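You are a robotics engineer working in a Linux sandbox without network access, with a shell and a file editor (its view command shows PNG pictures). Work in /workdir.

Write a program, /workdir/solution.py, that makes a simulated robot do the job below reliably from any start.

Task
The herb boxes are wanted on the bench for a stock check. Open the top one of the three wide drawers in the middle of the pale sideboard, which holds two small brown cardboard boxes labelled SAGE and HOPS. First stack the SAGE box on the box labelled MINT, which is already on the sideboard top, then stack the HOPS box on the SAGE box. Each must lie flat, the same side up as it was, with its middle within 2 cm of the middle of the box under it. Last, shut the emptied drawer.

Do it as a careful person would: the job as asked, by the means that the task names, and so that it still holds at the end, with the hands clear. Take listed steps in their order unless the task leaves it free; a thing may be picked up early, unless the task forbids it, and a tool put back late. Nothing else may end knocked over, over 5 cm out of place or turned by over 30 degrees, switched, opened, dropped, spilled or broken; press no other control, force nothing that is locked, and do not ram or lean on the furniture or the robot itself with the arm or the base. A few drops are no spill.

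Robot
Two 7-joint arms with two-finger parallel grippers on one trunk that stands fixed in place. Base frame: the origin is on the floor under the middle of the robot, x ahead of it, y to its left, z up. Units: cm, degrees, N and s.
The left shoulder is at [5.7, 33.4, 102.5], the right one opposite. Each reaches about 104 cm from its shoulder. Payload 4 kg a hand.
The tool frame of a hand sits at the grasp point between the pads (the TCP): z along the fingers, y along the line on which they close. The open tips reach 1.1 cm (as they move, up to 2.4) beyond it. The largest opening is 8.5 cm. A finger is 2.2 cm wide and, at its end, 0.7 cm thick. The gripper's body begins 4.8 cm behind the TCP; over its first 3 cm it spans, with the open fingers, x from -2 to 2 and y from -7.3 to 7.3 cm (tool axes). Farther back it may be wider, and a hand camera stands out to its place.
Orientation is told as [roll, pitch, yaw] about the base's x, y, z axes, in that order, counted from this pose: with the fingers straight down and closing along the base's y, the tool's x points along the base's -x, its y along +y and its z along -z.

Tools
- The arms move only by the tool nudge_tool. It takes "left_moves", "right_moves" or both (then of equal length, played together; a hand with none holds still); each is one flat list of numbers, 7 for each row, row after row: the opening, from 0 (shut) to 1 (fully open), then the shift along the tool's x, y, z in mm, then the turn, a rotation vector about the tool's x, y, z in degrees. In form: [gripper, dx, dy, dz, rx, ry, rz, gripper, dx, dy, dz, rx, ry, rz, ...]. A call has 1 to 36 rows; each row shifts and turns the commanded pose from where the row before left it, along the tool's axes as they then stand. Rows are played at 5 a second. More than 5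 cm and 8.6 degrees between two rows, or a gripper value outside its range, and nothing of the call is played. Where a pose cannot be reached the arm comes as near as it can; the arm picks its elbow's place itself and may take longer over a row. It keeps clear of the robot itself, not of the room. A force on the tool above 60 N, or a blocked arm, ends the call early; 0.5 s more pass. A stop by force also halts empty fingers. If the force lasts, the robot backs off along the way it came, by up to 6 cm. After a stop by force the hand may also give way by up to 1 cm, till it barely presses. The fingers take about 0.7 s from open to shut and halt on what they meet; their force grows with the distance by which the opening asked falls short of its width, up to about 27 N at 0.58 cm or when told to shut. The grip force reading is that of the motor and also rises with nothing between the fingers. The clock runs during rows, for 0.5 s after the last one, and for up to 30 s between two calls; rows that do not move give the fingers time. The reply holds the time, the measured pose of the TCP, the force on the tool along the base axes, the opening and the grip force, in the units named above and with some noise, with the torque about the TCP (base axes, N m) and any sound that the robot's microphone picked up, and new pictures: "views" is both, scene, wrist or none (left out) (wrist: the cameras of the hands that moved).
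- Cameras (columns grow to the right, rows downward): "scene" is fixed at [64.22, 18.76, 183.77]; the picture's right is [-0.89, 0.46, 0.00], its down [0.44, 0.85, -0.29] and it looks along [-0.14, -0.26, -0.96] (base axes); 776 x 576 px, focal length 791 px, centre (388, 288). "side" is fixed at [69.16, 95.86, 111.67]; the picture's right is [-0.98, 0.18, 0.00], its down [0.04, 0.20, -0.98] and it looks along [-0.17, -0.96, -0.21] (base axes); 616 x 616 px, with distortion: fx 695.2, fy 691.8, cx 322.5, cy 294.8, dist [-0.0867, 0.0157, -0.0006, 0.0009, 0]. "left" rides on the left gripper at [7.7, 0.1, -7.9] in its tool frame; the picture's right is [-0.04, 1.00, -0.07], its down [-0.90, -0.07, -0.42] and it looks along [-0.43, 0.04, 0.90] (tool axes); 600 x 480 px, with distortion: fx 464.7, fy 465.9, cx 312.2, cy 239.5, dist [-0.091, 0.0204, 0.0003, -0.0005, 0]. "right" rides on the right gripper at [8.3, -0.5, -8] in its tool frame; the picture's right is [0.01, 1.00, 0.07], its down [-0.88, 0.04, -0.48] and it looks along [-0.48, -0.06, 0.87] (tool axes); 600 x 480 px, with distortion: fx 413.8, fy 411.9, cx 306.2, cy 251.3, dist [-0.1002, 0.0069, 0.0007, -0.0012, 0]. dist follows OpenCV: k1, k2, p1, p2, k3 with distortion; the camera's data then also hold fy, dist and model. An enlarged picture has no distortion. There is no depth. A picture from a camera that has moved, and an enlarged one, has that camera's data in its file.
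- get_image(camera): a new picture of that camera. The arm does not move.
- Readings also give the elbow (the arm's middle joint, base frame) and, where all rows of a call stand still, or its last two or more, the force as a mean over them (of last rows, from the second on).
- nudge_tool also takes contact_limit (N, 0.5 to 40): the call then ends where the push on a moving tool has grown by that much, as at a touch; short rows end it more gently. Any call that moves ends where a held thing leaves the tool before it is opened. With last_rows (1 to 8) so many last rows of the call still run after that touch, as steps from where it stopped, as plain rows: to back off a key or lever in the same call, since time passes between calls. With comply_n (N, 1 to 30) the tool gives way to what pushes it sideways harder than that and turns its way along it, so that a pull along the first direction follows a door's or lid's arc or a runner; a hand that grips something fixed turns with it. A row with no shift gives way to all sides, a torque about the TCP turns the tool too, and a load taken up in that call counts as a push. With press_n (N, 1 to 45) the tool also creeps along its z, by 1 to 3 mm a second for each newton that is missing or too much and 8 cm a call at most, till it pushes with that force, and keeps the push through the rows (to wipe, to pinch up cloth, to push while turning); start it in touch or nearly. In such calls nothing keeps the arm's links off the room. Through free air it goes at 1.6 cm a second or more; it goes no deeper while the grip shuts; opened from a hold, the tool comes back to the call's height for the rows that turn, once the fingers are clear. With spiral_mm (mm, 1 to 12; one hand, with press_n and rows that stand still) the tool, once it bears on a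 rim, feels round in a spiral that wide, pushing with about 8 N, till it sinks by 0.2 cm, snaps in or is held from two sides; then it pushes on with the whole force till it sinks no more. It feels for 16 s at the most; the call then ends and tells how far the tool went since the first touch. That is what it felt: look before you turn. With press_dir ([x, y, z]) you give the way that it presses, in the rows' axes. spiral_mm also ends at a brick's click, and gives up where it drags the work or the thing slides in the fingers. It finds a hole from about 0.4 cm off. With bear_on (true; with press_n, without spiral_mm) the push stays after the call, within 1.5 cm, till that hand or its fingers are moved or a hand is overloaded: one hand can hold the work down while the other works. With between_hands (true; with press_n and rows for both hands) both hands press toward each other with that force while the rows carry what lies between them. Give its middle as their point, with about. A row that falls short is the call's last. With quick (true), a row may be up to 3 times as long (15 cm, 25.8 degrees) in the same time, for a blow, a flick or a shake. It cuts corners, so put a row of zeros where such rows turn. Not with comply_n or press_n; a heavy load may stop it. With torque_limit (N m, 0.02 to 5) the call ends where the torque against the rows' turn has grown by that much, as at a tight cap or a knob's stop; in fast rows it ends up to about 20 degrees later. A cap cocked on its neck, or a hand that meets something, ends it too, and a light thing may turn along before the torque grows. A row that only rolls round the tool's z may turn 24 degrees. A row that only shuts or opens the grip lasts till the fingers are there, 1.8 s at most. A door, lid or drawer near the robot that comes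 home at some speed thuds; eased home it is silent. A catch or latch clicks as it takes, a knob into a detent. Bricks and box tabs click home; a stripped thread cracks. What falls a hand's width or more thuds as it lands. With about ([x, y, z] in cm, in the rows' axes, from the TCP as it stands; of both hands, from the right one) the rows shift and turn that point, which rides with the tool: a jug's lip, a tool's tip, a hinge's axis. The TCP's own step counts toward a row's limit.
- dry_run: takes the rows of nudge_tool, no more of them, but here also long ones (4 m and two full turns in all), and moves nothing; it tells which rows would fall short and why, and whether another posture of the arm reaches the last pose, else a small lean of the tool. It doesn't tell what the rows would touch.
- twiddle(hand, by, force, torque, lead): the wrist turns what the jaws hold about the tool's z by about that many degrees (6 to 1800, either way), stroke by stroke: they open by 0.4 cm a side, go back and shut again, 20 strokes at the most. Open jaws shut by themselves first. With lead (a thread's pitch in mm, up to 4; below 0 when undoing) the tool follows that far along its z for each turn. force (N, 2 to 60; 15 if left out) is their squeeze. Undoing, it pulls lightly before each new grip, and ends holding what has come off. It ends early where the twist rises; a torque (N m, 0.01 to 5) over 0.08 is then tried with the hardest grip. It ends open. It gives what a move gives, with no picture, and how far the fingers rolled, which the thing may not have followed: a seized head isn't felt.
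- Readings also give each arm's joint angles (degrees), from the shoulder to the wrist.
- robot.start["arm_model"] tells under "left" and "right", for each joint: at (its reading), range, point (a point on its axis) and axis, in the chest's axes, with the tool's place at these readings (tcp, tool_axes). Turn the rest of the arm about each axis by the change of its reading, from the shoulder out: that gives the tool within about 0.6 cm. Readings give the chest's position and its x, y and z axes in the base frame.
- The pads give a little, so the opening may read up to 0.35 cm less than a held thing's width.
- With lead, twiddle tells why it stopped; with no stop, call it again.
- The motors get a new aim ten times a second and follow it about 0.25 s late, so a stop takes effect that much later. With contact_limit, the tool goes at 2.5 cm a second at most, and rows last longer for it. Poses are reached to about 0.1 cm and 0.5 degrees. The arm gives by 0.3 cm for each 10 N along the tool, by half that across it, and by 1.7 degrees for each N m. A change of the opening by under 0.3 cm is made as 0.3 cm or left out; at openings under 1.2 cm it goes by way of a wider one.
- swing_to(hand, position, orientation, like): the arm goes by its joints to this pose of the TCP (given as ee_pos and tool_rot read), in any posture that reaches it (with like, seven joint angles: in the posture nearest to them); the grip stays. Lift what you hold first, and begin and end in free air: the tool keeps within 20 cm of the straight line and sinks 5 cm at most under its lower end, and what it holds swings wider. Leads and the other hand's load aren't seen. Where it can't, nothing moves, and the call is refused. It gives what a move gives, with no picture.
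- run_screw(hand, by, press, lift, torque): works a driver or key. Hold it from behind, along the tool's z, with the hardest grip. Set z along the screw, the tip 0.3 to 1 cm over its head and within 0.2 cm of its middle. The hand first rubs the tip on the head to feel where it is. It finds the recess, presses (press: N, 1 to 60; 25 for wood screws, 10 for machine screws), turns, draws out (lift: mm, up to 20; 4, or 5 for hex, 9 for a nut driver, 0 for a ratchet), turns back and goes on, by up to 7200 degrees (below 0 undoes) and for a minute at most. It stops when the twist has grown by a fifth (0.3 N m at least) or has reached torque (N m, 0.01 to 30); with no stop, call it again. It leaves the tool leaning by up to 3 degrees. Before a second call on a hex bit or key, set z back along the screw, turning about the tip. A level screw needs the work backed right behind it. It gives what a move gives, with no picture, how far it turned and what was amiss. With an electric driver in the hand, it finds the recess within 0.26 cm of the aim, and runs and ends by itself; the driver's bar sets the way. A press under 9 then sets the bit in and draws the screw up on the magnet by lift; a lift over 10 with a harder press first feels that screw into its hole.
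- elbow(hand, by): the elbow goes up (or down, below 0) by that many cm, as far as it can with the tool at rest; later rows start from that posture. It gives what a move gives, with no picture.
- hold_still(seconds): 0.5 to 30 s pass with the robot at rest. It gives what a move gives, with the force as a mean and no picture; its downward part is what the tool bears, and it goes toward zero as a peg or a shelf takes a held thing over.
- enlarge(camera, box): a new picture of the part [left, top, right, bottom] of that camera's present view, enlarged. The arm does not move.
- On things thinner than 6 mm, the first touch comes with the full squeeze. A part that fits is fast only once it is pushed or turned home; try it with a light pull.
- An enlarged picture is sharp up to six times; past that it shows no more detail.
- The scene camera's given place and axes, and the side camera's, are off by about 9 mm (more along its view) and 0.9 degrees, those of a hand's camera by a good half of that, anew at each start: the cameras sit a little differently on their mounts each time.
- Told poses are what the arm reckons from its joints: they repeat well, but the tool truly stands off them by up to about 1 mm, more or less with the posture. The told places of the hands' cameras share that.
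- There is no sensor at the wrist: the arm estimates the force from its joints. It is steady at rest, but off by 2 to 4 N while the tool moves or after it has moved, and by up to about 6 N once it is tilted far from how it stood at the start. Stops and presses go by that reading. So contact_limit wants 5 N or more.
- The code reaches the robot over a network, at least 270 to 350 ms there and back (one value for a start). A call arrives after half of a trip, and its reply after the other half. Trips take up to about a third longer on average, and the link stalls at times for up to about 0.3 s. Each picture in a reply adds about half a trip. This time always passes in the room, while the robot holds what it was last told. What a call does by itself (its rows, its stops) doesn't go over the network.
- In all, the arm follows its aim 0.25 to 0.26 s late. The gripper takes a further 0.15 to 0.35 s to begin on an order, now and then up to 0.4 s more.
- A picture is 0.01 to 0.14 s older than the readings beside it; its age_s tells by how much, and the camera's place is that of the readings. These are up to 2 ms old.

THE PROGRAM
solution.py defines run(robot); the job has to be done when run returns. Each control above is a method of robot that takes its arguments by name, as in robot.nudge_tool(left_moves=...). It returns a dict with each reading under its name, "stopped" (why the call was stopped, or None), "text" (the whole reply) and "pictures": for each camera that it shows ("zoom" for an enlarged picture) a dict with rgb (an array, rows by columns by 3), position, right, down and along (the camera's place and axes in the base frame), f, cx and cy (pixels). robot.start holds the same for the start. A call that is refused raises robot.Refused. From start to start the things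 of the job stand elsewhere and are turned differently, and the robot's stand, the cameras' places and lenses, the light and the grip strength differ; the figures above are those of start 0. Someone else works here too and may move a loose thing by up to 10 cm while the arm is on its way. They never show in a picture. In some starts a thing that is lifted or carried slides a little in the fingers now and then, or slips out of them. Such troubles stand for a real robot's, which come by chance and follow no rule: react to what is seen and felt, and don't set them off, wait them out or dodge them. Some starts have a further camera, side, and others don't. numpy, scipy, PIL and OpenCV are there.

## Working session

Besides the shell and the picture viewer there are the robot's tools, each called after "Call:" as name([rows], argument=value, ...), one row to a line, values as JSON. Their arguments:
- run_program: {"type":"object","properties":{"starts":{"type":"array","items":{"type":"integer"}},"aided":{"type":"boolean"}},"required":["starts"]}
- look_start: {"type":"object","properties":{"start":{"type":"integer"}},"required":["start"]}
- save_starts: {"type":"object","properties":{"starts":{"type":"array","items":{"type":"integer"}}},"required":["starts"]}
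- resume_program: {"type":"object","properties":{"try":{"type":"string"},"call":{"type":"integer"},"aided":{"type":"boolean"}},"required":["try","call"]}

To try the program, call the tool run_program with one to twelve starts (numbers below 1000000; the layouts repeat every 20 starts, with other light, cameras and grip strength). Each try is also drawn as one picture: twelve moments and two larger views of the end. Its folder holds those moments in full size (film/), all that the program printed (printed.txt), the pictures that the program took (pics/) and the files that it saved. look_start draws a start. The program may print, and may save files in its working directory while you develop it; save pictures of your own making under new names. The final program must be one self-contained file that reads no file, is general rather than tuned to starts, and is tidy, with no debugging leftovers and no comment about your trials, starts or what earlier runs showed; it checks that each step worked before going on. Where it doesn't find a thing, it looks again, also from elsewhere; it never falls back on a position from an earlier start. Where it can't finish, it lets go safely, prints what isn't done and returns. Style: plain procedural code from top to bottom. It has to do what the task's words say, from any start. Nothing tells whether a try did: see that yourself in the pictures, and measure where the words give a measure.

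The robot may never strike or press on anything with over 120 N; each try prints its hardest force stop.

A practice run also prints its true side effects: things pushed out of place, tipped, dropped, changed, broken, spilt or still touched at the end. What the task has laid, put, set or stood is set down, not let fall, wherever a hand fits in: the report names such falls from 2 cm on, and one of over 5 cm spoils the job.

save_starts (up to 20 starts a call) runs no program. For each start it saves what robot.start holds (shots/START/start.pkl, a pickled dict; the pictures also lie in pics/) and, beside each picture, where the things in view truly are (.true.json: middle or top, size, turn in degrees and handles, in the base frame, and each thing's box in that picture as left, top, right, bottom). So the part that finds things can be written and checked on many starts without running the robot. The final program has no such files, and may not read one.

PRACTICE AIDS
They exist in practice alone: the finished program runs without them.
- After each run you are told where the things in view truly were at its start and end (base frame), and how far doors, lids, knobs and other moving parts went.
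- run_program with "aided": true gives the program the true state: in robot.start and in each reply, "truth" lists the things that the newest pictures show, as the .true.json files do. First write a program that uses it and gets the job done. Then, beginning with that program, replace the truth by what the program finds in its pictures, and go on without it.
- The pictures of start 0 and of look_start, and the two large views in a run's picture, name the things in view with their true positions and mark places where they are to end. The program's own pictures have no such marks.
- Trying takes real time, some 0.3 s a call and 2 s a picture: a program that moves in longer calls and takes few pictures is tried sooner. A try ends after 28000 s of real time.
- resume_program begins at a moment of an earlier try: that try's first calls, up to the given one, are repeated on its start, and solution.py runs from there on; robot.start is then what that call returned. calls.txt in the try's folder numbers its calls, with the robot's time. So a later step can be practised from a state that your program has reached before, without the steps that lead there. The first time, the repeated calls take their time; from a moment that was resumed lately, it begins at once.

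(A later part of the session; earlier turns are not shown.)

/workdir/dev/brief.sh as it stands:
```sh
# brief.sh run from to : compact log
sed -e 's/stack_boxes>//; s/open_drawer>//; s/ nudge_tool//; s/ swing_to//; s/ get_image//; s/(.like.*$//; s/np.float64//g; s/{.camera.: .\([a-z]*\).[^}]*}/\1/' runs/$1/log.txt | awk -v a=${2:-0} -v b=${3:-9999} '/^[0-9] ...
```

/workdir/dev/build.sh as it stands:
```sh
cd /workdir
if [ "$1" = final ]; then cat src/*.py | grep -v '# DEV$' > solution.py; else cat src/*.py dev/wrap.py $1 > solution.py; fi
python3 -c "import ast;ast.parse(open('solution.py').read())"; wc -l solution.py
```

View /workdir/runs/019_start109/film.png

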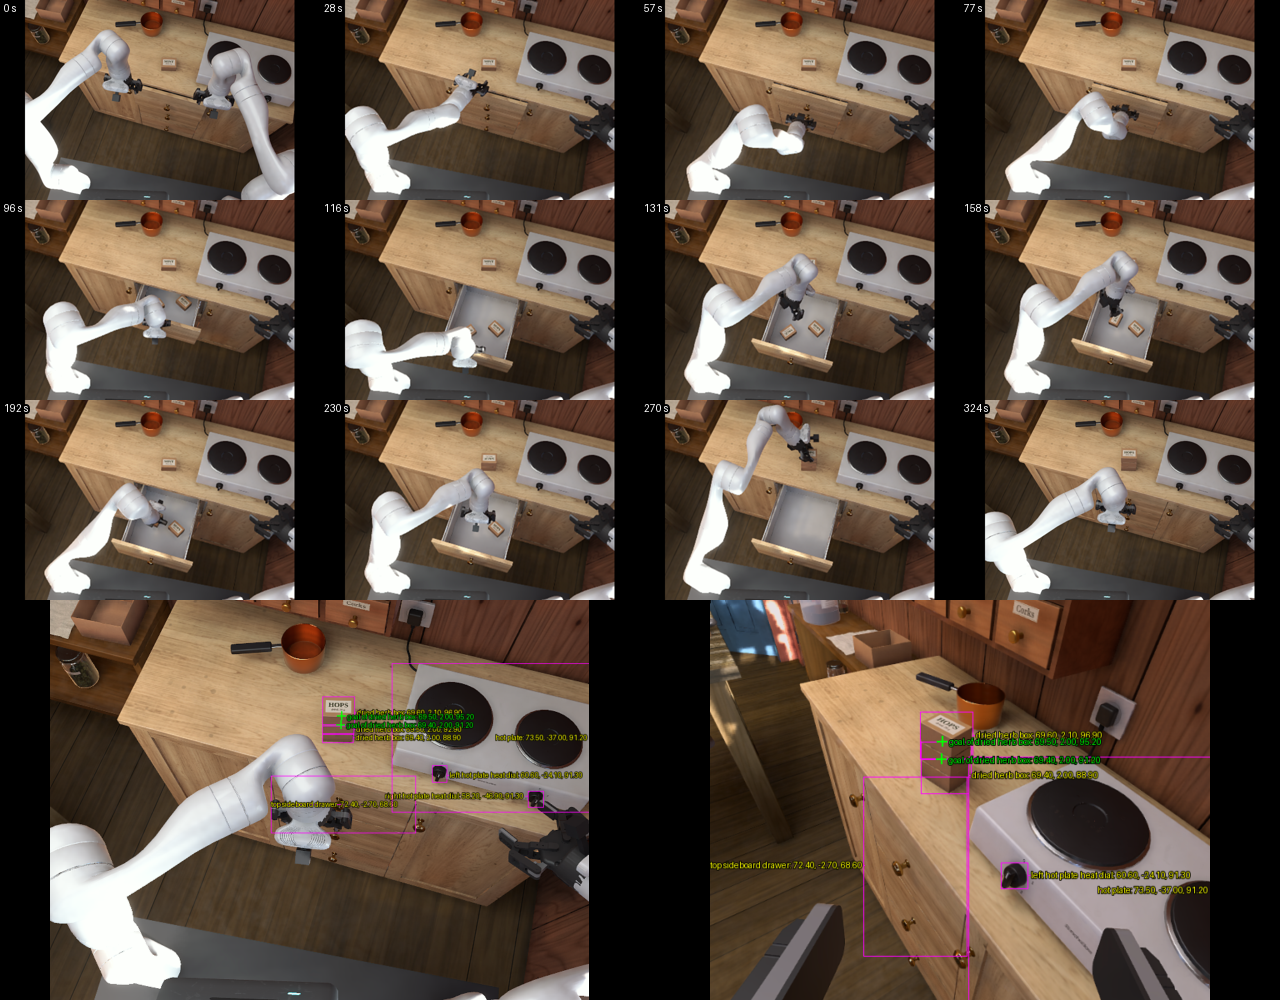

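Call:
run_program(starts=[110,111,112,113,114,115,116,117,118,119])

```text
start 110: the program ran to its end; ended at 262 s after 98 calls; force stops 0; side effects: none; picture: runs/020_start110/film.png
truly, at the start (base frame, cm): top sideboard drawer middle [68.9, 0.8, 68.0], slid to 5.0 (shut 0.0, open 34.8); dried herb box middle [74.9, 9.9, 63.8], turned -165.0 degrees; dried herb box middle [67.7, 1.2, 88.3], turned 58.0 degrees; dried herb box middle [72.8, -9.9, 63.8], turned -82.0 degrees; left hot plate heat dial middle [62.4, -21.3, 90.6], turned to 210.0 degrees (shut 210.0, open 0.0); right hot plate heat dial middle [60.4, -44.2, 90.6], turned to 210.0 degrees (shut 210.0, open 0.0); hot plate middle [75.5, -33.9, 90.5], turned -95.0 degrees
truly, at the end (base frame, cm): top sideboard drawer middle [73.8, 0.4, 68.0], slid to -0.0 (shut 0.0, open 34.8); dried herb box middle [67.7, 1.5, 92.3], turned 59.0 degrees; dried herb box middle [67.7, 1.2, 88.3], turned 58.0 degrees; dried herb box middle [67.7, 1.6, 96.3], turned 28.0 degrees; left hot plate heat dial middle [62.4, -21.3, 90.6], turned to 210.0 degrees (shut 210.0, open 0.0)
truly, parts that move: top sideboard drawer slides from 0 (shut) to 348 (open) mm: 50 at the start, -0 to 332.1 on the way, -0 at the end; left hot plate heat dial turns from 210 (shut) to 0 (open) degrees: 210 at the start, 210 to 210 on the way, 210 at the end; right hot plate heat dial turns from 210 (shut) to 0 (open) degrees: 210 at the start, 210 to 210 on the way, 210 at the end; corks drawer slides from 0 (shut) to 125 (open) mm: 0 at the start, 0 to 0 on the way, 0 at the end; vials drawer slides from 0 (shut) to 125 (open) mm: 0 at the start, 0 to 0 on the way, 0 at the end; caps drawer slides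 from 0 (shut) to 125 (open) mm: 0 at the start, 0 to 0 on the way, 0 at the end; mint drawer slides from 0 (shut) to 125 (open) mm: 0 at the start, 0 to 0 on the way, 0 at the end; droppers drawer slides from 0 (shut) to 125 (open) mm: 0 at the start, 0 to 0 on the way, 0 at the end
Done: SAGE is on MINT, HOPS is on SAGE and the drawer is shut.

start 111: the program ran to its end; ended at 328 s after 117 calls; force stops 0; side effects: none; picture: runs/020_start111/film.png
truly, at the start (base frame, cm): top sideboard drawer middle [76.3, -0.3, 67.5], slid to 0.0 (shut 0.0, open 34.8); dried herb box middle [71.5, 8.7, 87.8], turned -180.0 degrees; left hot plate heat dial middle [64.6, -21.8, 90.1], turned to 210.0 degrees (shut 210.0, open 0.0)
truly, at the end (base frame, cm): top sideboard drawer middle [76.3, -0.3, 67.5], slid to -0.0 (shut 0.0, open 34.8); dried herb box middle [71.4, 8.6, 91.8], turned -180.0 degrees; dried herb box middle [71.5, 8.7, 87.8], turned -180.0 degrees; dried herb box middle [71.3, 8.6, 95.8], turned -180.0 degrees; left hot plate heat dial middle [64.6, -21.8, 90.1], turned to 210.0 degrees (shut 210.0, open 0.0)
truly, parts that move: top sideboard drawer slides from 0 (shut) to 348 (open) mm: 0 at the start, 0 to 334.5 on the way, -0 at the end; left hot plate heat dial turns from 210 (shut) to 0 (open) degrees: 210 at the start, 210 to 210 on the way, 210 at the end; corks drawer slides from 0 (shut) to 125 (open) mm: 0 at the start, 0 to 0 on the way, 0 at the end; caps drawer slides from 0 (shut) to 125 (open) mm: 0 at the start, 0 to 0 on the way, 0 at the end; vials drawer slides from 0 (shut) to 125 (open) mm: 0 at the start, 0 to 0 on the way, 0 at the end; droppers drawer slides from 0 (shut) to 125 (open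) mm: 0 at the start, 0 to 0 on the way, 0 at the end; mint drawer slides from 0 (shut) to 125 (open) mm: 0 at the start, 0 to 0 on the way, 0 at the end; nettle drawer slides from 0 (shut) to 125 (open) mm: 0 at the start, 0 to 0 on the way, 0 at the end
Done: SAGE is on MINT, HOPS is on SAGE and the drawer is shut.

start 112: the program ran to its end; ended at 317 s after 109 calls; force stops 0; side effects: herb sage broken; picture: runs/020_start112/film.png
truly, at the start (base frame, cm): top sideboard drawer middle [75.7, 0.2, 68.5], slid to 6.41 (shut 0.0, open 34.8); dried herb box middle [83.2, 8.1, 64.4], turned 152.0 degrees; dried herb box middle [77.9, 1.1, 88.8], turned -4.0 degrees; dried herb box middle [87.3, -7.9, 64.4], turned 135.0 degrees; left hot plate heat dial middle [72.8, -22.3, 91.1], turned to 210.0 degrees (shut 210.0, open 0.0)
truly, at the end (base frame, cm): top sideboard drawer middle [82.1, 0.3, 68.5], slid to -0.0 (shut 0.0, open 34.8); dried herb box middle [77.2, 0.3, 92.8], turned 147.0 degrees; dried herb box middle [77.9, 1.2, 88.8], turned -4.0 degrees; dried herb box middle [77.1, 0.4, 96.8], turned 176.0 degrees; left hot plate heat dial middle [72.8, -22.3, 91.1], turned to 210.0 degrees (shut 210.0, open 0.0)
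truly, parts that move: top sideboard drawer slides from 0 (shut) to 348 (open) mm: 64.1 at the start, -0 to 337.1 on the way, -0 at the end; left hot plate heat dial turns from 210 (shut) to 0 (open) degrees: 210 at the start, 210 to 210 on the way, 210 at the end; corks drawer slides from 0 (shut) to 125 (open) mm: 0 at the start, 0 to 0 on the way, 0 at the end; vials drawer slides from 0 (shut) to 125 (open) mm: 0 at the start, 0 to 0 on the way, 0 at the end; caps drawer slides from 0 (shut) to 125 (open) mm: 0 at the start, 0 to 0 on the way, 0 at the end; droppers drawer slides from 0 (shut) to 125 (open) mm: 0 at the start, 0 to 0 on the way, 0 at the end; mint drawer slides from 0 (shut) to 125 (open) mm: 0 at the start, 0 to 0 on the way, 0 at the end; middle sideboard drawer slides from 0 (shut) to 348 (open) mm: 0 at the start, 0 to 0 on the way, 0 at the end
Done: SAGE is on MINT, HOPS is on SAGE and the drawer is shut.

start 113: the program ran to its end; ended at 280 s after 101 calls; force stops 0; side effects: none; picture: runs/020_start113/film.png
truly, at the start (base frame, cm): top sideboard drawer middle [76.6, 1.6, 67.7], slid to 6.79 (shut 0.0, open 34.8); dried herb box middle [92.2, 8.3, 63.5], turned -87.0 degrees; dried herb box middle [75.2, 5.1, 88.0], turned 19.0 degrees; dried herb box middle [73.5, 3.7, 63.5], turned -43.0 degrees; left hot plate heat dial middle [75.2, -21.0, 90.3], turned to 210.0 degrees (shut 210.0, open 0.0); right hot plate heat dial middle [76.5, -44.0, 90.3], turned to 210.0 degrees (shut 210.0, open 0.0); hot plate middle [89.9, -31.7, 90.2], turned -87.0 degrees
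truly, at the end (base frame, cm): top sideboard drawer middle [83.4, 2.0, 67.7], slid to -0.0 (shut 0.0, open 34.8); dried herb box middle [75.2, 5.2, 92.0], turned -160.0 degrees; dried herb box middle [75.2, 5.1, 88.0], turned 19.0 degrees; dried herb box middle [75.1, 5.4, 96.0], turned 169.0 degrees; right hot plate heat dial middle [76.5, -44.0, 90.3], turned to 210.0 degrees (shut 210.0, open 0.0); left hot plate heat dial middle [75.2, -21.0, 90.3], turned to 210.0 degrees (shut 210.0, open 0.0); hot plate middle [89.9, -31.7, 90.2], turned -87.0 degrees
truly, parts that move: top sideboard drawer slides from 0 (shut) to 348 (open) mm: 67.9 at the start, -0 to 336.5 on the way, -0 at the end; left hot plate heat dial turns from 210 (shut) to 0 (open) degrees: 210 at the start, 210 to 210 on the way, 210 at the end; right hot plate heat dial turns from 210 (shut) to 0 (open) degrees: 210 at the start, 210 to 210 on the way, 210 at the end; corks drawer slides from 0 (shut) to 125 (open) mm: 0 at the start, 0 to 0 on the way, 0 at the end; caps drawer slides from 0 (shut) to 125 (open) mm: 0 at the start, 0 to 0 on the way, 0 at the end; vials drawer slides from 0 (shut) to 125 (open) mm: 0 at the start, 0 to 0 on the way, 0 at the end; droppers drawer slides from 0 (shut) to 125 (open) mm: 0 at the start, 0 to 0 on the way, 0 at the end; tins drawer slides from 0 (shut) to 125 (open) mm: 0 at the start, 0 to 0 on the way, 0 at the end
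Done: SAGE is on MINT, HOPS is on SAGE and the drawer is shut.

start 114: the program ran to its end; ended at 1263 s after 218 calls; force stops 0; side effects: herb sage tipped; herb sage broken; picture: runs/020_start114/film.png
truly, at the start (base frame, cm): top sideboard drawer middle [78.4, -5.6, 68.4], slid to 6.35 (shut 0.0, open 34.8); dried herb box middle [75.5, 6.6, 64.3], turned -177.0 degrees; dried herb box middle [71.7, -3.5, 88.7], turned -72.0 degrees; left hot plate heat dial middle [72.7, -27.6, 91.1], turned to 210.0 degrees (shut 210.0, open 0.0)
truly, at the end (base frame, cm): top sideboard drawer middle [51.4, -2.7, 68.4], slid to 33.48 (shut 0.0, open 34.8); dried herb box middle [76.1, 7.5, 89.5], turned -14.0 degrees; dried herb box middle [71.7, -3.5, 88.7], turned -72.0 degrees; dried herb box middle [68.0, -8.8, 64.3], turned 115.0 degrees; left hot plate heat dial middle [72.7, -27.6, 91.1], turned to 210.0 degrees (shut 210.0, open 0.0)
truly, parts that move: top sideboard drawer slides from 0 (shut) to 348 (open) mm: 63.5 at the start, 63.5 to 334.8 on the way, 334.8 at the end; left hot plate heat dial turns from 210 (shut) to 0 (open) degrees: 210 at the start, 210 to 210 on the way, 210 at the end; corks drawer slides from 0 (shut) to 125 (open) mm: 0 at the start, 0 to 0 on the way, 0 at the end; vials drawer slides from 0 (shut) to 125 (open) mm: 0 at the start, 0 to 0 on the way, 0 at the end; caps drawer slides from 0 (shut) to 125 (open) mm: 0 at the start, 0 to 0 on the way, 0 at the end; middle sideboard drawer slides from 0 (shut) to 348 (open) mm: 0 at the start, 0 to 0 on the way, 0 at the end; left sideboard door turns from 0 (shut) to 108 (open) degrees: 0 at the start, 0 to 0 on the way, 0 at the end; tins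 drawer slides from 0 (shut) to 125 (open) mm: 0 at the start, 0 to 0 on the way, 0 at the end
Not done: stacking SAGE and HOPS on MINT, shutting the drawer (the hand can't get at the HOPS box).

start 115: the program ran to its end; ended at 302 s after 105 calls; force stops 0; side effects: none; picture: runs/020_start115/film.png
truly, at the start (base frame, cm): top sideboard drawer middle [77.4, -2.2, 66.8], slid to 5.13 (shut 0.0, open 34.8); dried herb box middle [73.2, -6.6, 87.1], turned -21.0 degrees; dried herb box middle [84.1, -9.6, 62.6], turned -159.0 degrees; left hot plate heat dial middle [71.8, -24.5, 89.4], turned to 210.0 degrees (shut 210.0, open 0.0)
truly, at the end (base frame, cm): top sideboard drawer middle [82.5, -2.5, 66.8], slid to -0.0 (shut 0.0, open 34.8); dried herb box middle [73.0, -6.5, 91.1], turned 158.0 degrees; dried herb box middle [73.2, -6.6, 87.1], turned -21.0 degrees; dried herb box middle [72.9, -6.1, 95.1], turned -22.0 degrees; left hot plate heat dial middle [71.8, -24.5, 89.4], turned to 210.0 degrees (shut 210.0, open 0.0)
truly, parts that move: top sideboard drawer slides from 0 (shut) to 348 (open) mm: 51.3 at the start, -0 to 331.9 on the way, -0 at the end; left hot plate heat dial turns from 210 (shut) to 0 (open) degrees: 210 at the start, 210 to 210 on the way, 210 at the end; corks drawer slides from 0 (shut) to 125 (open) mm: 0 at the start, 0 to 0 on the way, 0 at the end; vials drawer slides from 0 (shut) to 125 (open) mm: 0 at the start, 0 to 0 on the way, 0 at the end; caps drawer slides from 0 (shut) to 125 (open) mm: 0 at the start, 0 to 0 on the way, 0 at the end; mint drawer slides from 0 (shut) to 125 (open) mm: 0 at the start, 0 to 0 on the way, 0 at the end; middle sideboard drawer slides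 from 0 (shut) to 348 (open) mm: 0 at the start, 0 to 0 on the way, 0 at the end; left sideboard door turns from 0 (shut) to 108 (open) degrees: 0 at the start, 0 to 0 on the way, 0 at the end
Done: SAGE is on MINT, HOPS is on SAGE and the drawer is shut.

start 116: the program ran to its end; ended at 328 s after 111 calls; force stops 0; side effects: none; picture: runs/020_start116/film.png
truly, at the start (base frame, cm): top sideboard drawer middle [78.6, -4.6, 66.7], slid to 0.0 (shut 0.0, open 34.8); dried herb box middle [66.9, -7.5, 87.0], turned -37.0 degrees; left hot plate heat dial middle [70.7, -27.8, 89.4], turned to 210.0 degrees (shut 210.0, open 0.0); right hot plate heat dial middle [72.4, -50.7, 89.4], turned to 210.0 degrees (shut 210.0, open 0.0); hot plate middle [85.6, -38.2, 89.3], turned -86.0 degrees
truly, at the end (base frame, cm): top sideboard drawer middle [78.6, -4.6, 66.7], slid to -0.0 (shut 0.0, open 34.8); dried herb box middle [66.8, -7.6, 91.0], turned -67.0 degrees; dried herb box middle [66.7, -7.6, 87.0], turned -35.0 degrees; dried herb box middle [66.6, -7.5, 95.0], turned -67.0 degrees; right hot plate heat dial middle [72.4, -50.7, 89.4], turned to 210.0 degrees (shut 210.0, open 0.0); left hot plate heat dial middle [70.7, -27.8, 89.4], turned to 210.0 degrees (shut 210.0, open 0.0); hot plate middle [85.6, -38.2, 89.3], turned -86.0 degrees
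truly, parts that move: top sideboard drawer slides from 0 (shut) to 348 (open) mm: 0 at the start, 0 to 335.2 on the way, -0 at the end; left hot plate heat dial turns from 210 (shut) to 0 (open) degrees: 210 at the start, 210 to 210 on the way, 210 at the end; right hot plate heat dial turns from 210 (shut) to 0 (open) degrees: 210 at the start, 210 to 210 on the way, 210 at the end; corks drawer slides from 0 (shut) to 125 (open) mm: 0 at the start, 0 to 0 on the way, 0 at the end; vials drawer slides from 0 (shut) to 125 (open) mm: 0 at the start, 0 to 0 on the way, 0 at the end; middle sideboard drawer slides from 0 (shut) to 348 (open) mm: 0 at the start, 0 to 0 on the way, 0 at the end; left sideboard door turns from 0 (shut) to 108 (open) degrees: 0 at the start, 0 to 0 on the way, 0 at the end; right sideboard door turns from 0 (shut) to 108 (open) degrees: 0 at the start, 0 to 0 on the way, 0 at the end
Done: SAGE is on MINT, HOPS is on SAGE and the drawer is shut.

start 117: the program ran to its end; ended at 669 s after 192 calls; force stops 0; side effects: none; picture: runs/020_start117/film.png
truly, at the start (base frame, cm): top sideboard drawer middle [82.6, -13.5, 68.0], slid to 2.59 (shut 0.0, open 34.8); dried herb box middle [76.1, -16.7, 88.3], turned -163.0 degrees; dried herb box middle [77.6, -21.0, 63.9], turned -4.0 degrees; left hot plate heat dial middle [72.9, -34.9, 90.6], turned to 210.0 degrees (shut 210.0, open 0.0); right hot plate heat dial middle [70.1, -57.8, 90.6], turned to 210.0 degrees (shut 210.0, open 0.0)
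truly, at the end (base frame, cm): top sideboard drawer middle [85.2, -13.8, 68.0], slid to -0.0 (shut 0.0, open 34.8); dried herb box middle [76.0, -16.7, 92.3], turned 16.0 degrees; dried herb box middle [76.1, -16.7, 88.3], turned -163.0 degrees; dried herb box middle [76.1, -16.5, 96.3], turned 16.0 degrees; left hot plate heat dial middle [72.9, -34.9, 90.6], turned to 210.0 degrees (shut 210.0, open 0.0)
truly, parts that move: top sideboard drawer slides from 0 (shut) to 348 (open) mm: 25.9 at the start, -0 to 336.4 on the way, -0 at the end; left hot plate heat dial turns from 210 (shut) to 0 (open) degrees: 210 at the start, 210 to 210 on the way, 210 at the end; right hot plate heat dial turns from 210 (shut) to 0 (open) degrees: 210 at the start, 210 to 210 on the way, 210 at the end; corks drawer slides from 0 (shut) to 125 (open) mm: 0 at the start, 0 to 0 on the way, 0 at the end; vials drawer slides from 0 (shut) to 125 (open) mm: 0 at the start, 0 to 0 on the way, 0 at the end; caps drawer slides from 0 (shut) to 125 (open) mm: 0 at the start, 0 to 0 on the way, 0 at the end; mint drawer slides from 0 (shut) to 125 (open) mm: 0 at the start, 0 to 0 on the way, 0 at the end; middle sideboard drawer slides from 0 (shut) to 348 (open) mm: 0 at the start, 0 to 0 on the way, 0 at the end
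Done: SAGE is on MINT, HOPS is on SAGE and the drawer is shut.

start 118: the program ran to its end; ended at 501 s after 163 calls; force stops 0; side effects: none; picture: runs/020_start118/film.png
truly, at the start (base frame, cm): top sideboard drawer middle [89.9, -0.1, 67.3], slid to 0.0 (shut 0.0, open 34.8); dried herb box middle [95.1, -4.5, 87.6], turned 168.0 degrees; left hot plate heat dial middle [80.4, -22.6, 89.9], turned to 210.0 degrees (shut 210.0, open 0.0)
truly, at the end (base frame, cm): top sideboard drawer middle [89.9, -0.1, 67.3], slid to -0.0 (shut 0.0, open 34.8); dried herb box middle [95.3, -4.6, 91.6], turned 18.0 degrees; dried herb box middle [95.2, -4.5, 87.6], turned 168.0 degrees; dried herb box middle [94.9, -4.4, 95.6], turned 3.0 degrees; left hot plate heat dial middle [80.4, -22.6, 89.9], turned to 210.0 degrees (shut 210.0, open 0.0)
truly, parts that move: top sideboard drawer slides from 0 (shut) to 348 (open) mm: 0 at the start, 0 to 333.9 on the way, -0 at the end; left hot plate heat dial turns from 210 (shut) to 0 (open) degrees: 210 at the start, 210 to 210 on the way, 210 at the end; corks drawer slides from 0 (shut) to 125 (open) mm: 0 at the start, 0 to 0 on the way, 0 at the end; vials drawer slides from 0 (shut) to 125 (open) mm: 0 at the start, 0 to 0 on the way, 0 at the end; caps drawer slides from 0 (shut) to 125 (open) mm: 0 at the start, 0 to 0 on the way, 0 at the end; mint drawer slides from 0 (shut) to 125 (open) mm: 0 at the start, 0 to 0 on the way, 0 at the end; droppers drawer slides from 0 (shut) to 125 (open) mm: 0 at the start, 0 to 0 on the way, 0 at the end; right hot plate heat dial turns from 210 (shut) to 0 (open) degrees: 210 at the start, 210 to 210 on the way, 210 at the end
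Done: SAGE is on MINT, HOPS is on SAGE and the drawer is shut.

start 119: the program ran to its end; ended at 259 s after 95 calls; force stops 0; side effects: none; picture: runs/020_start119/film.png
truly, at the start (base frame, cm): top sideboard drawer middle [83.1, -7.2, 67.9], slid to 0.0 (shut 0.0, open 34.8); dried herb box middle [78.4, -3.4, 88.2], turned -143.0 degrees; left hot plate heat dial middle [74.3, -30.0, 90.5], turned to 210.0 degrees (shut 210.0, open 0.0)
truly, at the end (base frame, cm): top sideboard drawer middle [83.1, -7.2, 67.9], slid to -0.0 (shut 0.0, open 34.8); dried herb box middle [78.4, -3.4, 92.2], turned 81.0 degrees; dried herb box middle [78.5, -3.5, 88.2], turned -143.0 degrees; dried herb box middle [78.4, -3.4, 96.2], turned -99.0 degrees; left hot plate heat dial middle [74.3, -30.0, 90.5], turned to 210.0 degrees (shut 210.0, open 0.0)
truly, parts that move: top sideboard drawer slides from 0 (shut) to 348 (open) mm: 0 at the start, 0 to 334.5 on the way, -0 at the end; left hot plate heat dial turns from 210 (shut) to 0 (open) degrees: 210 at the start, 210 to 210 on the way, 210 at the end; corks drawer slides from 0 (shut) to 125 (open) mm: 0 at the start, 0 to 0 on the way, 0 at the end; vials drawer slides from 0 (shut) to 125 (open) mm: 0 at the start, 0 to 0 on the way, 0 at the end; mint drawer slides from 0 (shut) to 125 (open) mm: 0 at the start, 0 to 0 on the way, 0 at the end; middle sideboard drawer slides from 0 (shut) to 348 (open) mm: 0 at the start, 0 to 0 on the way, 0 at the end; left sideboard door turns from 0 (shut) to 108 (open) degrees: 0 at the start, 0 to 0 on the way, 0 at the end; right hot plate heat dial turns from 210 (shut) to 0 (open) degrees: 210 at the start, 210 to 210 on the way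, 210 at the end
Done: SAGE is on MINT, HOPS is on SAGE and the drawer is shut.
```

```bash
cd /workdir && cp solution.py dev/final_v1.py && bash dev/build.sh; for s in 112 114; do grep -nE "stop|left the|thud" runs/020_start$s/calls.txt | head -12 | cut -c1-160; done
```

```text
1613 solution.py
```

Call:
run_program(starts=[112,114,117,118], aided=true)

```text
start 112: the program ran to its end; ended at 425 s after 142 calls; force stops 0; side effects: herb sage broken; herb hops broken; picture: runs/021_start112/film.png
truly, at the start (base frame, cm): top sideboard drawer middle [75.7, 0.2, 68.5], slid to 6.41 (shut 0.0, open 34.8); dried herb box middle [83.2, 8.1, 64.4], turned 152.0 degrees; dried herb box middle [77.9, 1.1, 88.8], turned -4.0 degrees; dried herb box middle [87.3, -7.9, 64.4], turned 135.0 degrees; left hot plate heat dial middle [72.8, -22.3, 91.1], turned to 210.0 degrees (shut 210.0, open 0.0)
truly, at the end (base frame, cm): top sideboard drawer middle [82.1, 0.3, 68.5], slid to -0.0 (shut 0.0, open 34.8); dried herb box middle [77.3, 0.4, 92.8], turned 146.0 degrees; dried herb box middle [77.9, 1.1, 88.8], turned -4.0 degrees; dried herb box middle [77.0, 0.6, 96.8], turned 175.0 degrees; left hot plate heat dial middle [72.8, -22.3, 91.1], turned to 210.0 degrees (shut 210.0, open 0.0)
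truly, parts that move: top sideboard drawer slides from 0 (shut) to 348 (open) mm: 64.1 at the start, -0 to 338.5 on the way, -0 at the end; left hot plate heat dial turns from 210 (shut) to 0 (open) degrees: 210 at the start, 210 to 210 on the way, 210 at the end; corks drawer slides from 0 (shut) to 125 (open) mm: 0 at the start, 0 to 0 on the way, 0 at the end; vials drawer slides from 0 (shut) to 125 (open) mm: 0 at the start, 0 to 0 on the way, 0 at the end; caps drawer slides from 0 (shut) to 125 (open) mm: 0 at the start, 0 to 0 on the way, 0 at the end; droppers drawer slides from 0 (shut) to 125 (open) mm: 0 at the start, 0 to 0 on the way, 0 at the end; mint drawer slides from 0 (shut) to 125 (open) mm: 0 at the start, 0 to 0 on the way, 0 at the end; middle sideboard drawer slides from 0 (shut) to 348 (open) mm: 0 at the start, 0 to 0 on the way, 0 at the end
Done: SAGE is on MINT, HOPS is on SAGE and the drawer is shut.

start 114: the program ran to its end; ended at 288 s after 94 calls; force stops 0; side effects: none; picture: runs/021_start114/film.png
truly, at the start (base frame, cm): top sideboard drawer middle [78.4, -5.6, 68.4], slid to 6.35 (shut 0.0, open 34.8); dried herb box middle [75.5, 6.6, 64.3], turned -177.0 degrees; dried herb box middle [71.7, -3.5, 88.7], turned -72.0 degrees; left hot plate heat dial middle [72.7, -27.6, 91.1], turned to 210.0 degrees (shut 210.0, open 0.0)
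truly, at the end (base frame, cm): top sideboard drawer middle [84.7, -6.3, 68.4], slid to -0.0 (shut 0.0, open 34.8); dried herb box middle [71.7, -3.5, 92.7], turned 108.0 degrees; dried herb box middle [71.8, -3.4, 88.7], turned -72.0 degrees; dried herb box middle [71.5, -3.5, 96.7], turned 138.0 degrees; left hot plate heat dial middle [72.7, -27.6, 91.1], turned to 210.0 degrees (shut 210.0, open 0.0)
truly, parts that move: top sideboard drawer slides from 0 (shut) to 348 (open) mm: 63.5 at the start, -0 to 335 on the way, -0 at the end; left hot plate heat dial turns from 210 (shut) to 0 (open) degrees: 210 at the start, 210 to 210 on the way, 210 at the end; corks drawer slides from 0 (shut) to 125 (open) mm: 0 at the start, 0 to 0 on the way, 0 at the end; vials drawer slides from 0 (shut) to 125 (open) mm: 0 at the start, 0 to 0 on the way, 0 at the end; caps drawer slides from 0 (shut) to 125 (open) mm: 0 at the start, 0 to 0 on the way, 0 at the end; middle sideboard drawer slides from 0 (shut) to 348 (open) mm: 0 at the start, 0 to 0 on the way, 0 at the end; left sideboard door turns from 0 (shut) to 108 (open) degrees: 0 at the start, 0 to 0 on the way, 0 at the end; right sideboard door turns from 0 (shut) to 108 (open) degrees: 0 at the start, 0 to 0 on the way, 0 at the end
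Done: SAGE is on MINT, HOPS is on SAGE and the drawer is shut.

start 117: the program ran to its end; ended at 305 s after 113 calls; force stops 0; side effects: none; picture: runs/021_start117/film.png
truly, at the start (base frame, cm): top sideboard drawer middle [82.6, -13.5, 68.0], slid to 2.59 (shut 0.0, open 34.8); dried herb box middle [76.1, -16.7, 88.3], turned -163.0 degrees; dried herb box middle [77.6, -21.0, 63.9], turned -4.0 degrees; left hot plate heat dial middle [72.9, -34.9, 90.6], turned to 210.0 degrees (shut 210.0, open 0.0); right hot plate heat dial middle [70.1, -57.8, 90.6], turned to 210.0 degrees (shut 210.0, open 0.0)
truly, at the end (base frame, cm): top sideboard drawer middle [85.2, -13.8, 68.0], slid to -0.0 (shut 0.0, open 34.8); dried herb box middle [75.9, -16.6, 92.3], turned -163.0 degrees; dried herb box middle [76.1, -16.7, 88.3], turned -163.0 degrees; dried herb box middle [75.7, -16.3, 96.3], turned -164.0 degrees; left hot plate heat dial middle [72.9, -34.9, 90.6], turned to 210.0 degrees (shut 210.0, open 0.0)
truly, parts that move: top sideboard drawer slides from 0 (shut) to 348 (open) mm: 25.9 at the start, -0 to 337.4 on the way, -0 at the end; left hot plate heat dial turns from 210 (shut) to 0 (open) degrees: 210 at the start, 210 to 210 on the way, 210 at the end; right hot plate heat dial turns from 210 (shut) to 0 (open) degrees: 210 at the start, 210 to 210 on the way, 210 at the end; corks drawer slides from 0 (shut) to 125 (open) mm: 0 at the start, 0 to 0 on the way, 0 at the end; vials drawer slides from 0 (shut) to 125 (open) mm: 0 at the start, 0 to 0 on the way, 0 at the end; caps drawer slides from 0 (shut) to 125 (open) mm: 0 at the start, 0 to 0 on the way, 0 at the end; mint drawer slides from 0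 (shut) to 125 (open) mm: 0 at the start, 0 to 0 on the way, 0 at the end; middle sideboard drawer slides from 0 (shut) to 348 (open) mm: 0 at the start, 0 to 0 on the way, 0 at the end
Done: SAGE is on MINT, HOPS is on SAGE and the drawer is shut.

start 118: the program ran to its end; ended at 400 s after 132 calls; force stops 0; side effects: none; picture: runs/021_start118/film.png
truly, at the start (base frame, cm): top sideboard drawer middle [89.9, -0.1, 67.3], slid to 0.0 (shut 0.0, open 34.8); dried herb box middle [95.1, -4.5, 87.6], turned 168.0 degrees; left hot plate heat dial middle [80.4, -22.6, 89.9], turned to 210.0 degrees (shut 210.0, open 0.0)
truly, at the end (base frame, cm): top sideboard drawer middle [89.9, -0.1, 67.3], slid to -0.0 (shut 0.0, open 34.8); dried herb box middle [95.1, -4.3, 91.6], turned 19.0 degrees; dried herb box middle [95.2, -4.4, 87.6], turned 169.0 degrees; dried herb box middle [95.0, -4.2, 95.6], turned 3.0 degrees; left hot plate heat dial middle [80.4, -22.6, 89.9], turned to 210.0 degrees (shut 210.0, open 0.0)
truly, parts that move: top sideboard drawer slides from 0 (shut) to 348 (open) mm: 0 at the start, 0 to 333.7 on the way, -0 at the end; left hot plate heat dial turns from 210 (shut) to 0 (open) degrees: 210 at the start, 210 to 210 on the way, 210 at the end; corks drawer slides from 0 (shut) to 125 (open) mm: 0 at the start, 0 to 0 on the way, 0 at the end; vials drawer slides from 0 (shut) to 125 (open) mm: 0 at the start, 0 to 0 on the way, 0 at the end; caps drawer slides from 0 (shut) to 125 (open) mm: 0 at the start, 0 to 0 on the way, 0 at the end; mint drawer slides from 0 (shut) to 125 (open) mm: 0 at the start, 0 to 0 on the way, 0 at the end; right hot plate heat dial turns from 210 (shut) to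 0 (open) degrees: 210 at the start, 210 to 210 on the way, 210 at the end; droppers drawer slides from 0 (shut) to 125 (open) mm: 0 at the start, 0 to 0 on the way, 0 at the end
Done: SAGE is on MINT, HOPS is on SAGE and the drawer is shut.
```

```bash
cd /workdir && bash dev/brief.sh 021_start112 36 130 400 | grep -E "plan|take_hold|set_down|carry|track|left the|move_box" | sed -E 's/ q \[[^]]*\]//; s/move_box>//; s/\[[-0-9., ]*\] F/F/' | cut -c1-170
```

```text
 # plan SAGE ((6.19), (7.5), 8.5, '[55.45, 7.55, 65.39, 180.0, -30.0, 61.48]', 'held', '[-0.35, 0.0, 0.81, -150.0, 0.0, -90.0]', 'goal', '[77.67, 1.15, 92.91, 0.0, 0.0, 1
38 travel>swing right t 111.6 [54.02, 4.91, 96.8] F [-1.1, -0.2, 0.7] w 8.51 0.0 
39 glide right t 115.4 [53.99, 4.87, 70.6] F [0.6, -1.0, 1.9] w 8.51 0.0 
40 take_hold>look right [33.85, ([55.8, 7.7, 64.4], 152.0, 0), ([77.9, 1.1, 88.8], -4.0, 0), ([59.8, -8.3, 64.4], 135.0, 0)]
 # track SAGE right [55.62, 7.5, 64.52, 0.14, 0.91, 151.59] [0.06 0.97 0.18 0.18]
41 take_hold>glide right t 117.2 [54.49, 5.38, 69.21] F [-0.3, -0.8, 2.1] w 8.51 0.1 
42 take_hold>feel_way>glide right {'contact_limit': 7} t 120.4 [55.48, 7.33, 65.34] F [0.1, -1.4, 2.5] w 8.51 0.0 
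43 take_hold>grip_gently>grip right t 122.0 [55.54, 7.36, 65.42] F [-0.3, -1.1, 2.0] w 7.85 0.1 
44 take_hold>grip_gently>grip right t 123.8 [55.54, 7.36, 65.41] F [-0.4, -1.0, 1.9] w 7.52 0.0 
45 take_hold>grip_gently>grip right t 125.0 [55.55, 7.35, 65.47] F [-0.8, -1.7, 5.2] w 7.24 13.6 
46 take_hold>grip right t 126.7 [55.56, 7.36, 65.35] F [-0.5, -0.7, 1.2] w 8.51 0.1 {'heard': 'crack'}
47 take_hold>glide right t 128.8 [54.09, 4.69, 70.59] F [0.1, 0.5, 1.1] w 8.51 0.0 
48 glide right t 131.5 [54.0, 4.84, 96.85] F [-2.3, -2.1, 1.5] w 8.51 0.1 
 # plan SAGE ((6.22), (7.5), 8.5, '[55.51, 7.9, 65.39, -180.0, 30.0, -116.11]', 'held', '[0.35, -0.0, 0.81, -150.0, 0.0, 90.0]', 'goal', '[77.68, 1.15, 92.91, 0.0, 0.0, 1
52 travel>swing right t 156.0 [54.16, 5.2, 96.78] F [0.0, 0.4, 0.8] w 8.51 0.1 
53 glide right t 159.8 [54.15, 5.12, 70.58] F [-0.8, -0.9, 1.6] w 8.51 0.0 
54 take_hold>look right [33.85, ([55.9, 7.7, 64.4], 152.0, 0), ([77.9, 1.1, 88.8], -4.0, 0), ([59.8, -8.3, 64.4], 135.0, 0)]
 # track SAGE right [56.19, 8.62, 64.1, -1.64, 0.09, 151.25] [0.08 0.96 0.15 0.13]
55 take_hold>glide right t 161.6 [55.08, 6.4, 69.26] F [-1.3, 0.4, 1.0] w 8.51 0.2 
56 take_hold>feel_way>glide right {'contact_limit': 7} t 164.8 [56.11, 8.38, 65.39] F [-1.6, -0.4, 2.7] w 8.51 0.1 
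57 take_hold>grip_gently>grip right t 166.4 [56.11, 8.4, 65.39] F [-1.7, -0.4, 2.6] w 7.85 0.1 
58 take_hold>grip_gently>grip right t 167.6 [56.11, 8.4, 65.39] F [-1.7, -0.4, 2.7] w 7.52 0.0 
59 take_hold>grip_gently>grip right t 168.8 [56.11, 8.4, 65.39] F [-1.6, -0.4, 2.7] w 7.24 0.0 
60 take_hold>grip_gently>grip right t 170.5 [56.11, 8.39, 65.4] F [-1.5, -0.3, 2.8] w 6.95 1.6 
61 take_hold>grip_gently>grip right t 172.3 [56.11, 8.39, 65.4] F [-1.6, -0.3, 2.5] w 7.35 0.2 
62 take_hold>grip_gently>grip right t 173.9 [56.11, 8.4, 65.44] F [-1.6, 0.0, 3.0] w 6.88 6.2 
63 glide right t 176.1 [54.19, 5.18, 70.56] F [0.3, 0.9, 0.7] w 6.84 6.6 
64 glide right t 179.1 [54.16, 5.21, 96.79] F [-0.4, -0.7, 0.8] w 6.84 6.0 
65 carry_over>glide right t 182.3 [77.65, 1.03, 98.7] F [-2.1, -0.5, 1.1] w 6.84 5.9 
66 carry_over>still_there>look_closely enlarge left [33.85, ([77.3, 0.4, 97.7], 146.0, 0), ([77.9, 1.1, 88.8], -4.0, 0), ([59.8, -8.3, 64.4], 135.0, 0)]
 # track MINT left [77.8, 1.04, 88.86, -0.5, -0.27, -3.33] [ 0.09 0.16 -0.15 0.98]
67 glide right t 184.4 [77.56, 1.07, 96.28] F [0.2, -0.2, 2.2] w 6.84 6.1 
68 set_down>feel_way>glide right {'contact_limit': 7} t 188.5 [77.65, 1.03, 93.73] F [-1.5, 0.4, 3.9] w 6.84 5.8 ('STOP', 'stopped in row 16 (right hand): the force on th
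69 set_down>grip right t 190.2 [77.64, 1.03, 93.72] F [-1.4, 0.4, 3.8] w 8.51 0.1 
70 set_down>glide right t 192.2 [75.66, -1.89, 99.83] F [-0.3, -0.8, 0.0] w 8.51 0.0 
 # plan HOPS ((3.03), (5.5), (8.1), '[58.79, -7.61, 66.11, 180.0, -45.0, -44.58]', 'held', '[-0.49, -0.0, 1.77, -180.0, 45.0, -180.0]', 'goal', '[76.92, 0.57, 96.91, 0.0,
74 travel>swing right t 228.8 [55.24, -4.66, 101.54] F [-0.2, -1.8, -1.0] w 8.51 0.1 
75 grip right t 230.5 [55.24, -4.67, 101.54] F [-0.1, -1.8, -1.0] w 8.11 0.0 
76 glide right t 234.6 [55.7, -4.63, 70.36] F [0.3, -2.1, -0.3] w 8.11 0.0 
77 take_hold>look right [33.85, ([77.3, 0.4, 92.8], 146.0, 0), ([77.9, 1.1, 88.8], -4.0, 0), ([59.8, -8.3, 64.4], 135.0, 0)]
 # track HOPS right [59.59, -8.22, 64.53, 0.1, -0.14, 135.33] [ 0.03 0.18 0.99 -0.12]
78 take_hold>glide right t 236.3 [56.64, -5.39, 69.36] F [-1.6, 0.7, 0.3] w 8.11 0.0 
79 take_hold>feel_way>glide right {'contact_limit': 7} t 239.6 [58.95, -7.67, 66.12] F [0.9, -0.5, 0.6] w 8.11 0.1 
80 take_hold>grip_gently>grip right t 241.2 [58.92, -7.62, 66.12] F [0.9, -0.4, 0.6] w 5.79 0.1 
81 take_hold>grip_gently>grip right t 242.5 [58.92, -7.62, 66.12] F [1.0, -0.4, 0.8] w 5.47 1.4 
82 take_hold>grip_gently>grip right t 244.2 [58.92, -7.62, 66.12] F [1.0, -0.4, 0.7] w 5.83 0.1 
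83 take_hold>grip_gently>grip right t 245.6 [58.92, -7.6, 66.15] F [1.2, 0.0, 1.1] w 5.36 6.9 
84 glide right t 247.5 [56.16, -5.08, 69.84] F [1.2, -1.8, -0.6] w 5.17 0.1 ('STOP', 'stopped in row 7 (right hand): the held thing left the tool; the commanded pose is n
85 glide right t 250.7 [55.25, -4.64, 101.54] F [0.3, -0.7, -0.7] w 5.17 0.2 
 # plan HOPS ((3.03), (5.5), (8.1), '[57.81, -6.8, 66.11, 180.0, -45.0, -44.71]', 'held', '[-0.49, -0.0, 1.77, -180.0, 45.0, -180.0]', 'goal', '[76.93, 0.55, 96.91, 0.0, 
90 travel>swing right t 288.3 [54.8, -3.85, 101.49] F [0.9, 0.3, 0.1] w 8.51 0.1 
91 grip right t 289.8 [54.79, -3.85, 101.48] F [0.8, 0.4, 0.1] w 8.11 0.0 
92 glide right t 293.8 [54.78, -3.79, 70.26] F [0.6, -0.1, 0.7] w 8.11 0.0 
93 take_hold>look right [33.85, ([77.3, 0.4, 92.8], 146.0, 0), ([77.9, 1.1, 88.8], -4.0, 0), ([58.8, -7.5, 64.4], 135.0, 0)]
 # track HOPS right [58.6, -7.42, 64.51, 0.41, 0.07, 135.17] [ 0.02 0.17 0.99 -0.13]
94 take_hold>glide right t 295.5 [55.75, -4.55, 69.24] F [-0.8, -0.6, 1.2] w 8.11 0.1 
95 take_hold>feel_way>glide right {'contact_limit': 7} t 298.8 [57.98, -6.82, 66.03] F [-0.3, -0.9, 0.7] w 8.11 0.1 
96 take_hold>grip_gently>grip right t 300.6 [57.96, -6.81, 66.04] F [-0.2, -0.8, 0.8] w 5.83 0.0 
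97 take_hold>grip_gently>grip right t 301.8 [57.96, -6.81, 66.04] F [-0.3, -0.7, 0.8] w 5.53 0.2 
98 take_hold>grip_gently>grip right t 303.5 [57.95, -6.79, 66.08] F [-0.9, -0.6, 2.4] w 5.32 14.1 
99 glide right t 305.7 [54.71, -3.86, 70.27] F [2.1, -1.3, -1.4] w 5.4 0.1 
100 glide right t 308.1 [54.79, -3.87, 89.26] F [0.1, -0.7, -0.1] w 5.17 0.0 ('STOP', 'stopped in row 9 (right hand): the held thing left the tool; the commanded pose is 
101 glide right t 309.9 [54.76, -3.88, 101.59] F [0.5, -0.9, -1.3] w 5.17 0.0 
 # plan HOPS ((3.02), (5.5), (8.1), '[54.63, -4.86, 65.82, 180.0, 30.0, 137.67]', 'held', '[0.35, -0.0, 1.31, 180.0, 30.0, 0.0]', 'goal', '[76.9, 0.59, 96.91, 0.0, 0.0, 1
106 travel>swing right t 338.0 [52.34, -2.82, 101.23] F [-0.2, -1.1, -1.2] w 8.51 0.0 
107 grip right t 339.5 [52.38, -2.83, 101.21] F [0.3, -1.2, -0.3] w 8.11 0.1 
108 glide right t 343.5 [52.43, -2.77, 71.07] F [-0.3, -0.6, 0.8] w 8.11 0.1 
109 take_hold>look right [33.85, ([77.3, 0.4, 92.8], 146.0, 0), ([77.9, 1.1, 88.8], -4.0, 0), ([55.2, -5.1, 64.4], 138.0, 0)]
 # track HOPS right [55.13, -5.16, 64.49, 0.27, -0.13, 137.72] [ 0.08 0.23 0.95 -0.02]
110 take_hold>glide right t 345.4 [53.19, -3.42, 69.81] F [-0.4, -0.1, 1.2] w 8.11 0.1 
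111 take_hold>feel_way>glide right {'contact_limit': 7} t 348.6 [54.9, -4.97, 65.88] F [0.4, 0.1, 1.0] w 8.11 0.0 
112 take_hold>grip_gently>grip right t 350.1 [54.87, -4.96, 65.89] F [0.4, 0.0, 1.0] w 5.83 0.1 
113 take_hold>grip_gently>grip right t 351.4 [54.87, -4.96, 65.89] F [0.5, 0.0, 1.0] w 5.53 0.0 
114 take_hold>grip_gently>grip right t 353.7 [54.85, -4.95, 65.85] F [-0.2, -0.3, 0.6] w 5.43 0.0 ('STOP', 'stopped in row 2 (right hand): the held thing left the tool; t
115 take_hold>grip_gently>grip right t 354.9 [54.85, -4.95, 65.85] F [-0.2, 0.1, 0.9] w 5.17 0.4 
116 take_hold>grip_gently>grip right t 356.2 [54.84, -4.94, 65.88] F [-0.3, 0.1, 1.4] w 5.0 8.4 
117 glide right t 358.4 [52.36, -2.81, 70.94] F [-0.2, -0.7, -2.3] w 5.0 8.9 
118 glide right t 361.8 [52.47, -2.85, 101.11] F [0.0, -0.2, -0.9] w 5.0 8.9 
119 carry_over>glide right t 364.9 [76.54, 0.62, 103.03] F [-0.5, -1.6, -0.1] w 5.0 9.0 
120 carry_over>still_there>look_closely enlarge left [33.85, ([77.3, 0.4, 92.8], 146.0, 0), ([77.9, 1.1, 88.8], -4.0, 0), ([76.9, 0.6, 101.6], 175.0, 0)]
 # track SAGE left [76.95, 0.51, 92.97, 0.97, -2.42, 144.89] [0.08 0.97 0.17 0.16]
121 glide right t 366.9 [76.58, 0.6, 100.57] F [0.7, -0.1, -0.5] w 5.0 9.0 
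122 set_down>feel_way>glide right {'contact_limit': 7} t 370.9 [76.56, 0.62, 98.2] F [0.5, -0.9, 2.3] w 5.0 9.7 ('STOP', 'stopped in row 16 (right hand): the force on the
123 set_down>grip right t 372.6 [76.59, 0.61, 98.1] F [0.0, -1.5, 1.1] w 7.35 0.0 
124 set_down>glide right t 374.6 [73.03, 0.96, 104.27] F [1.4, -0.5, -0.5] w 7.35 0.1 
```

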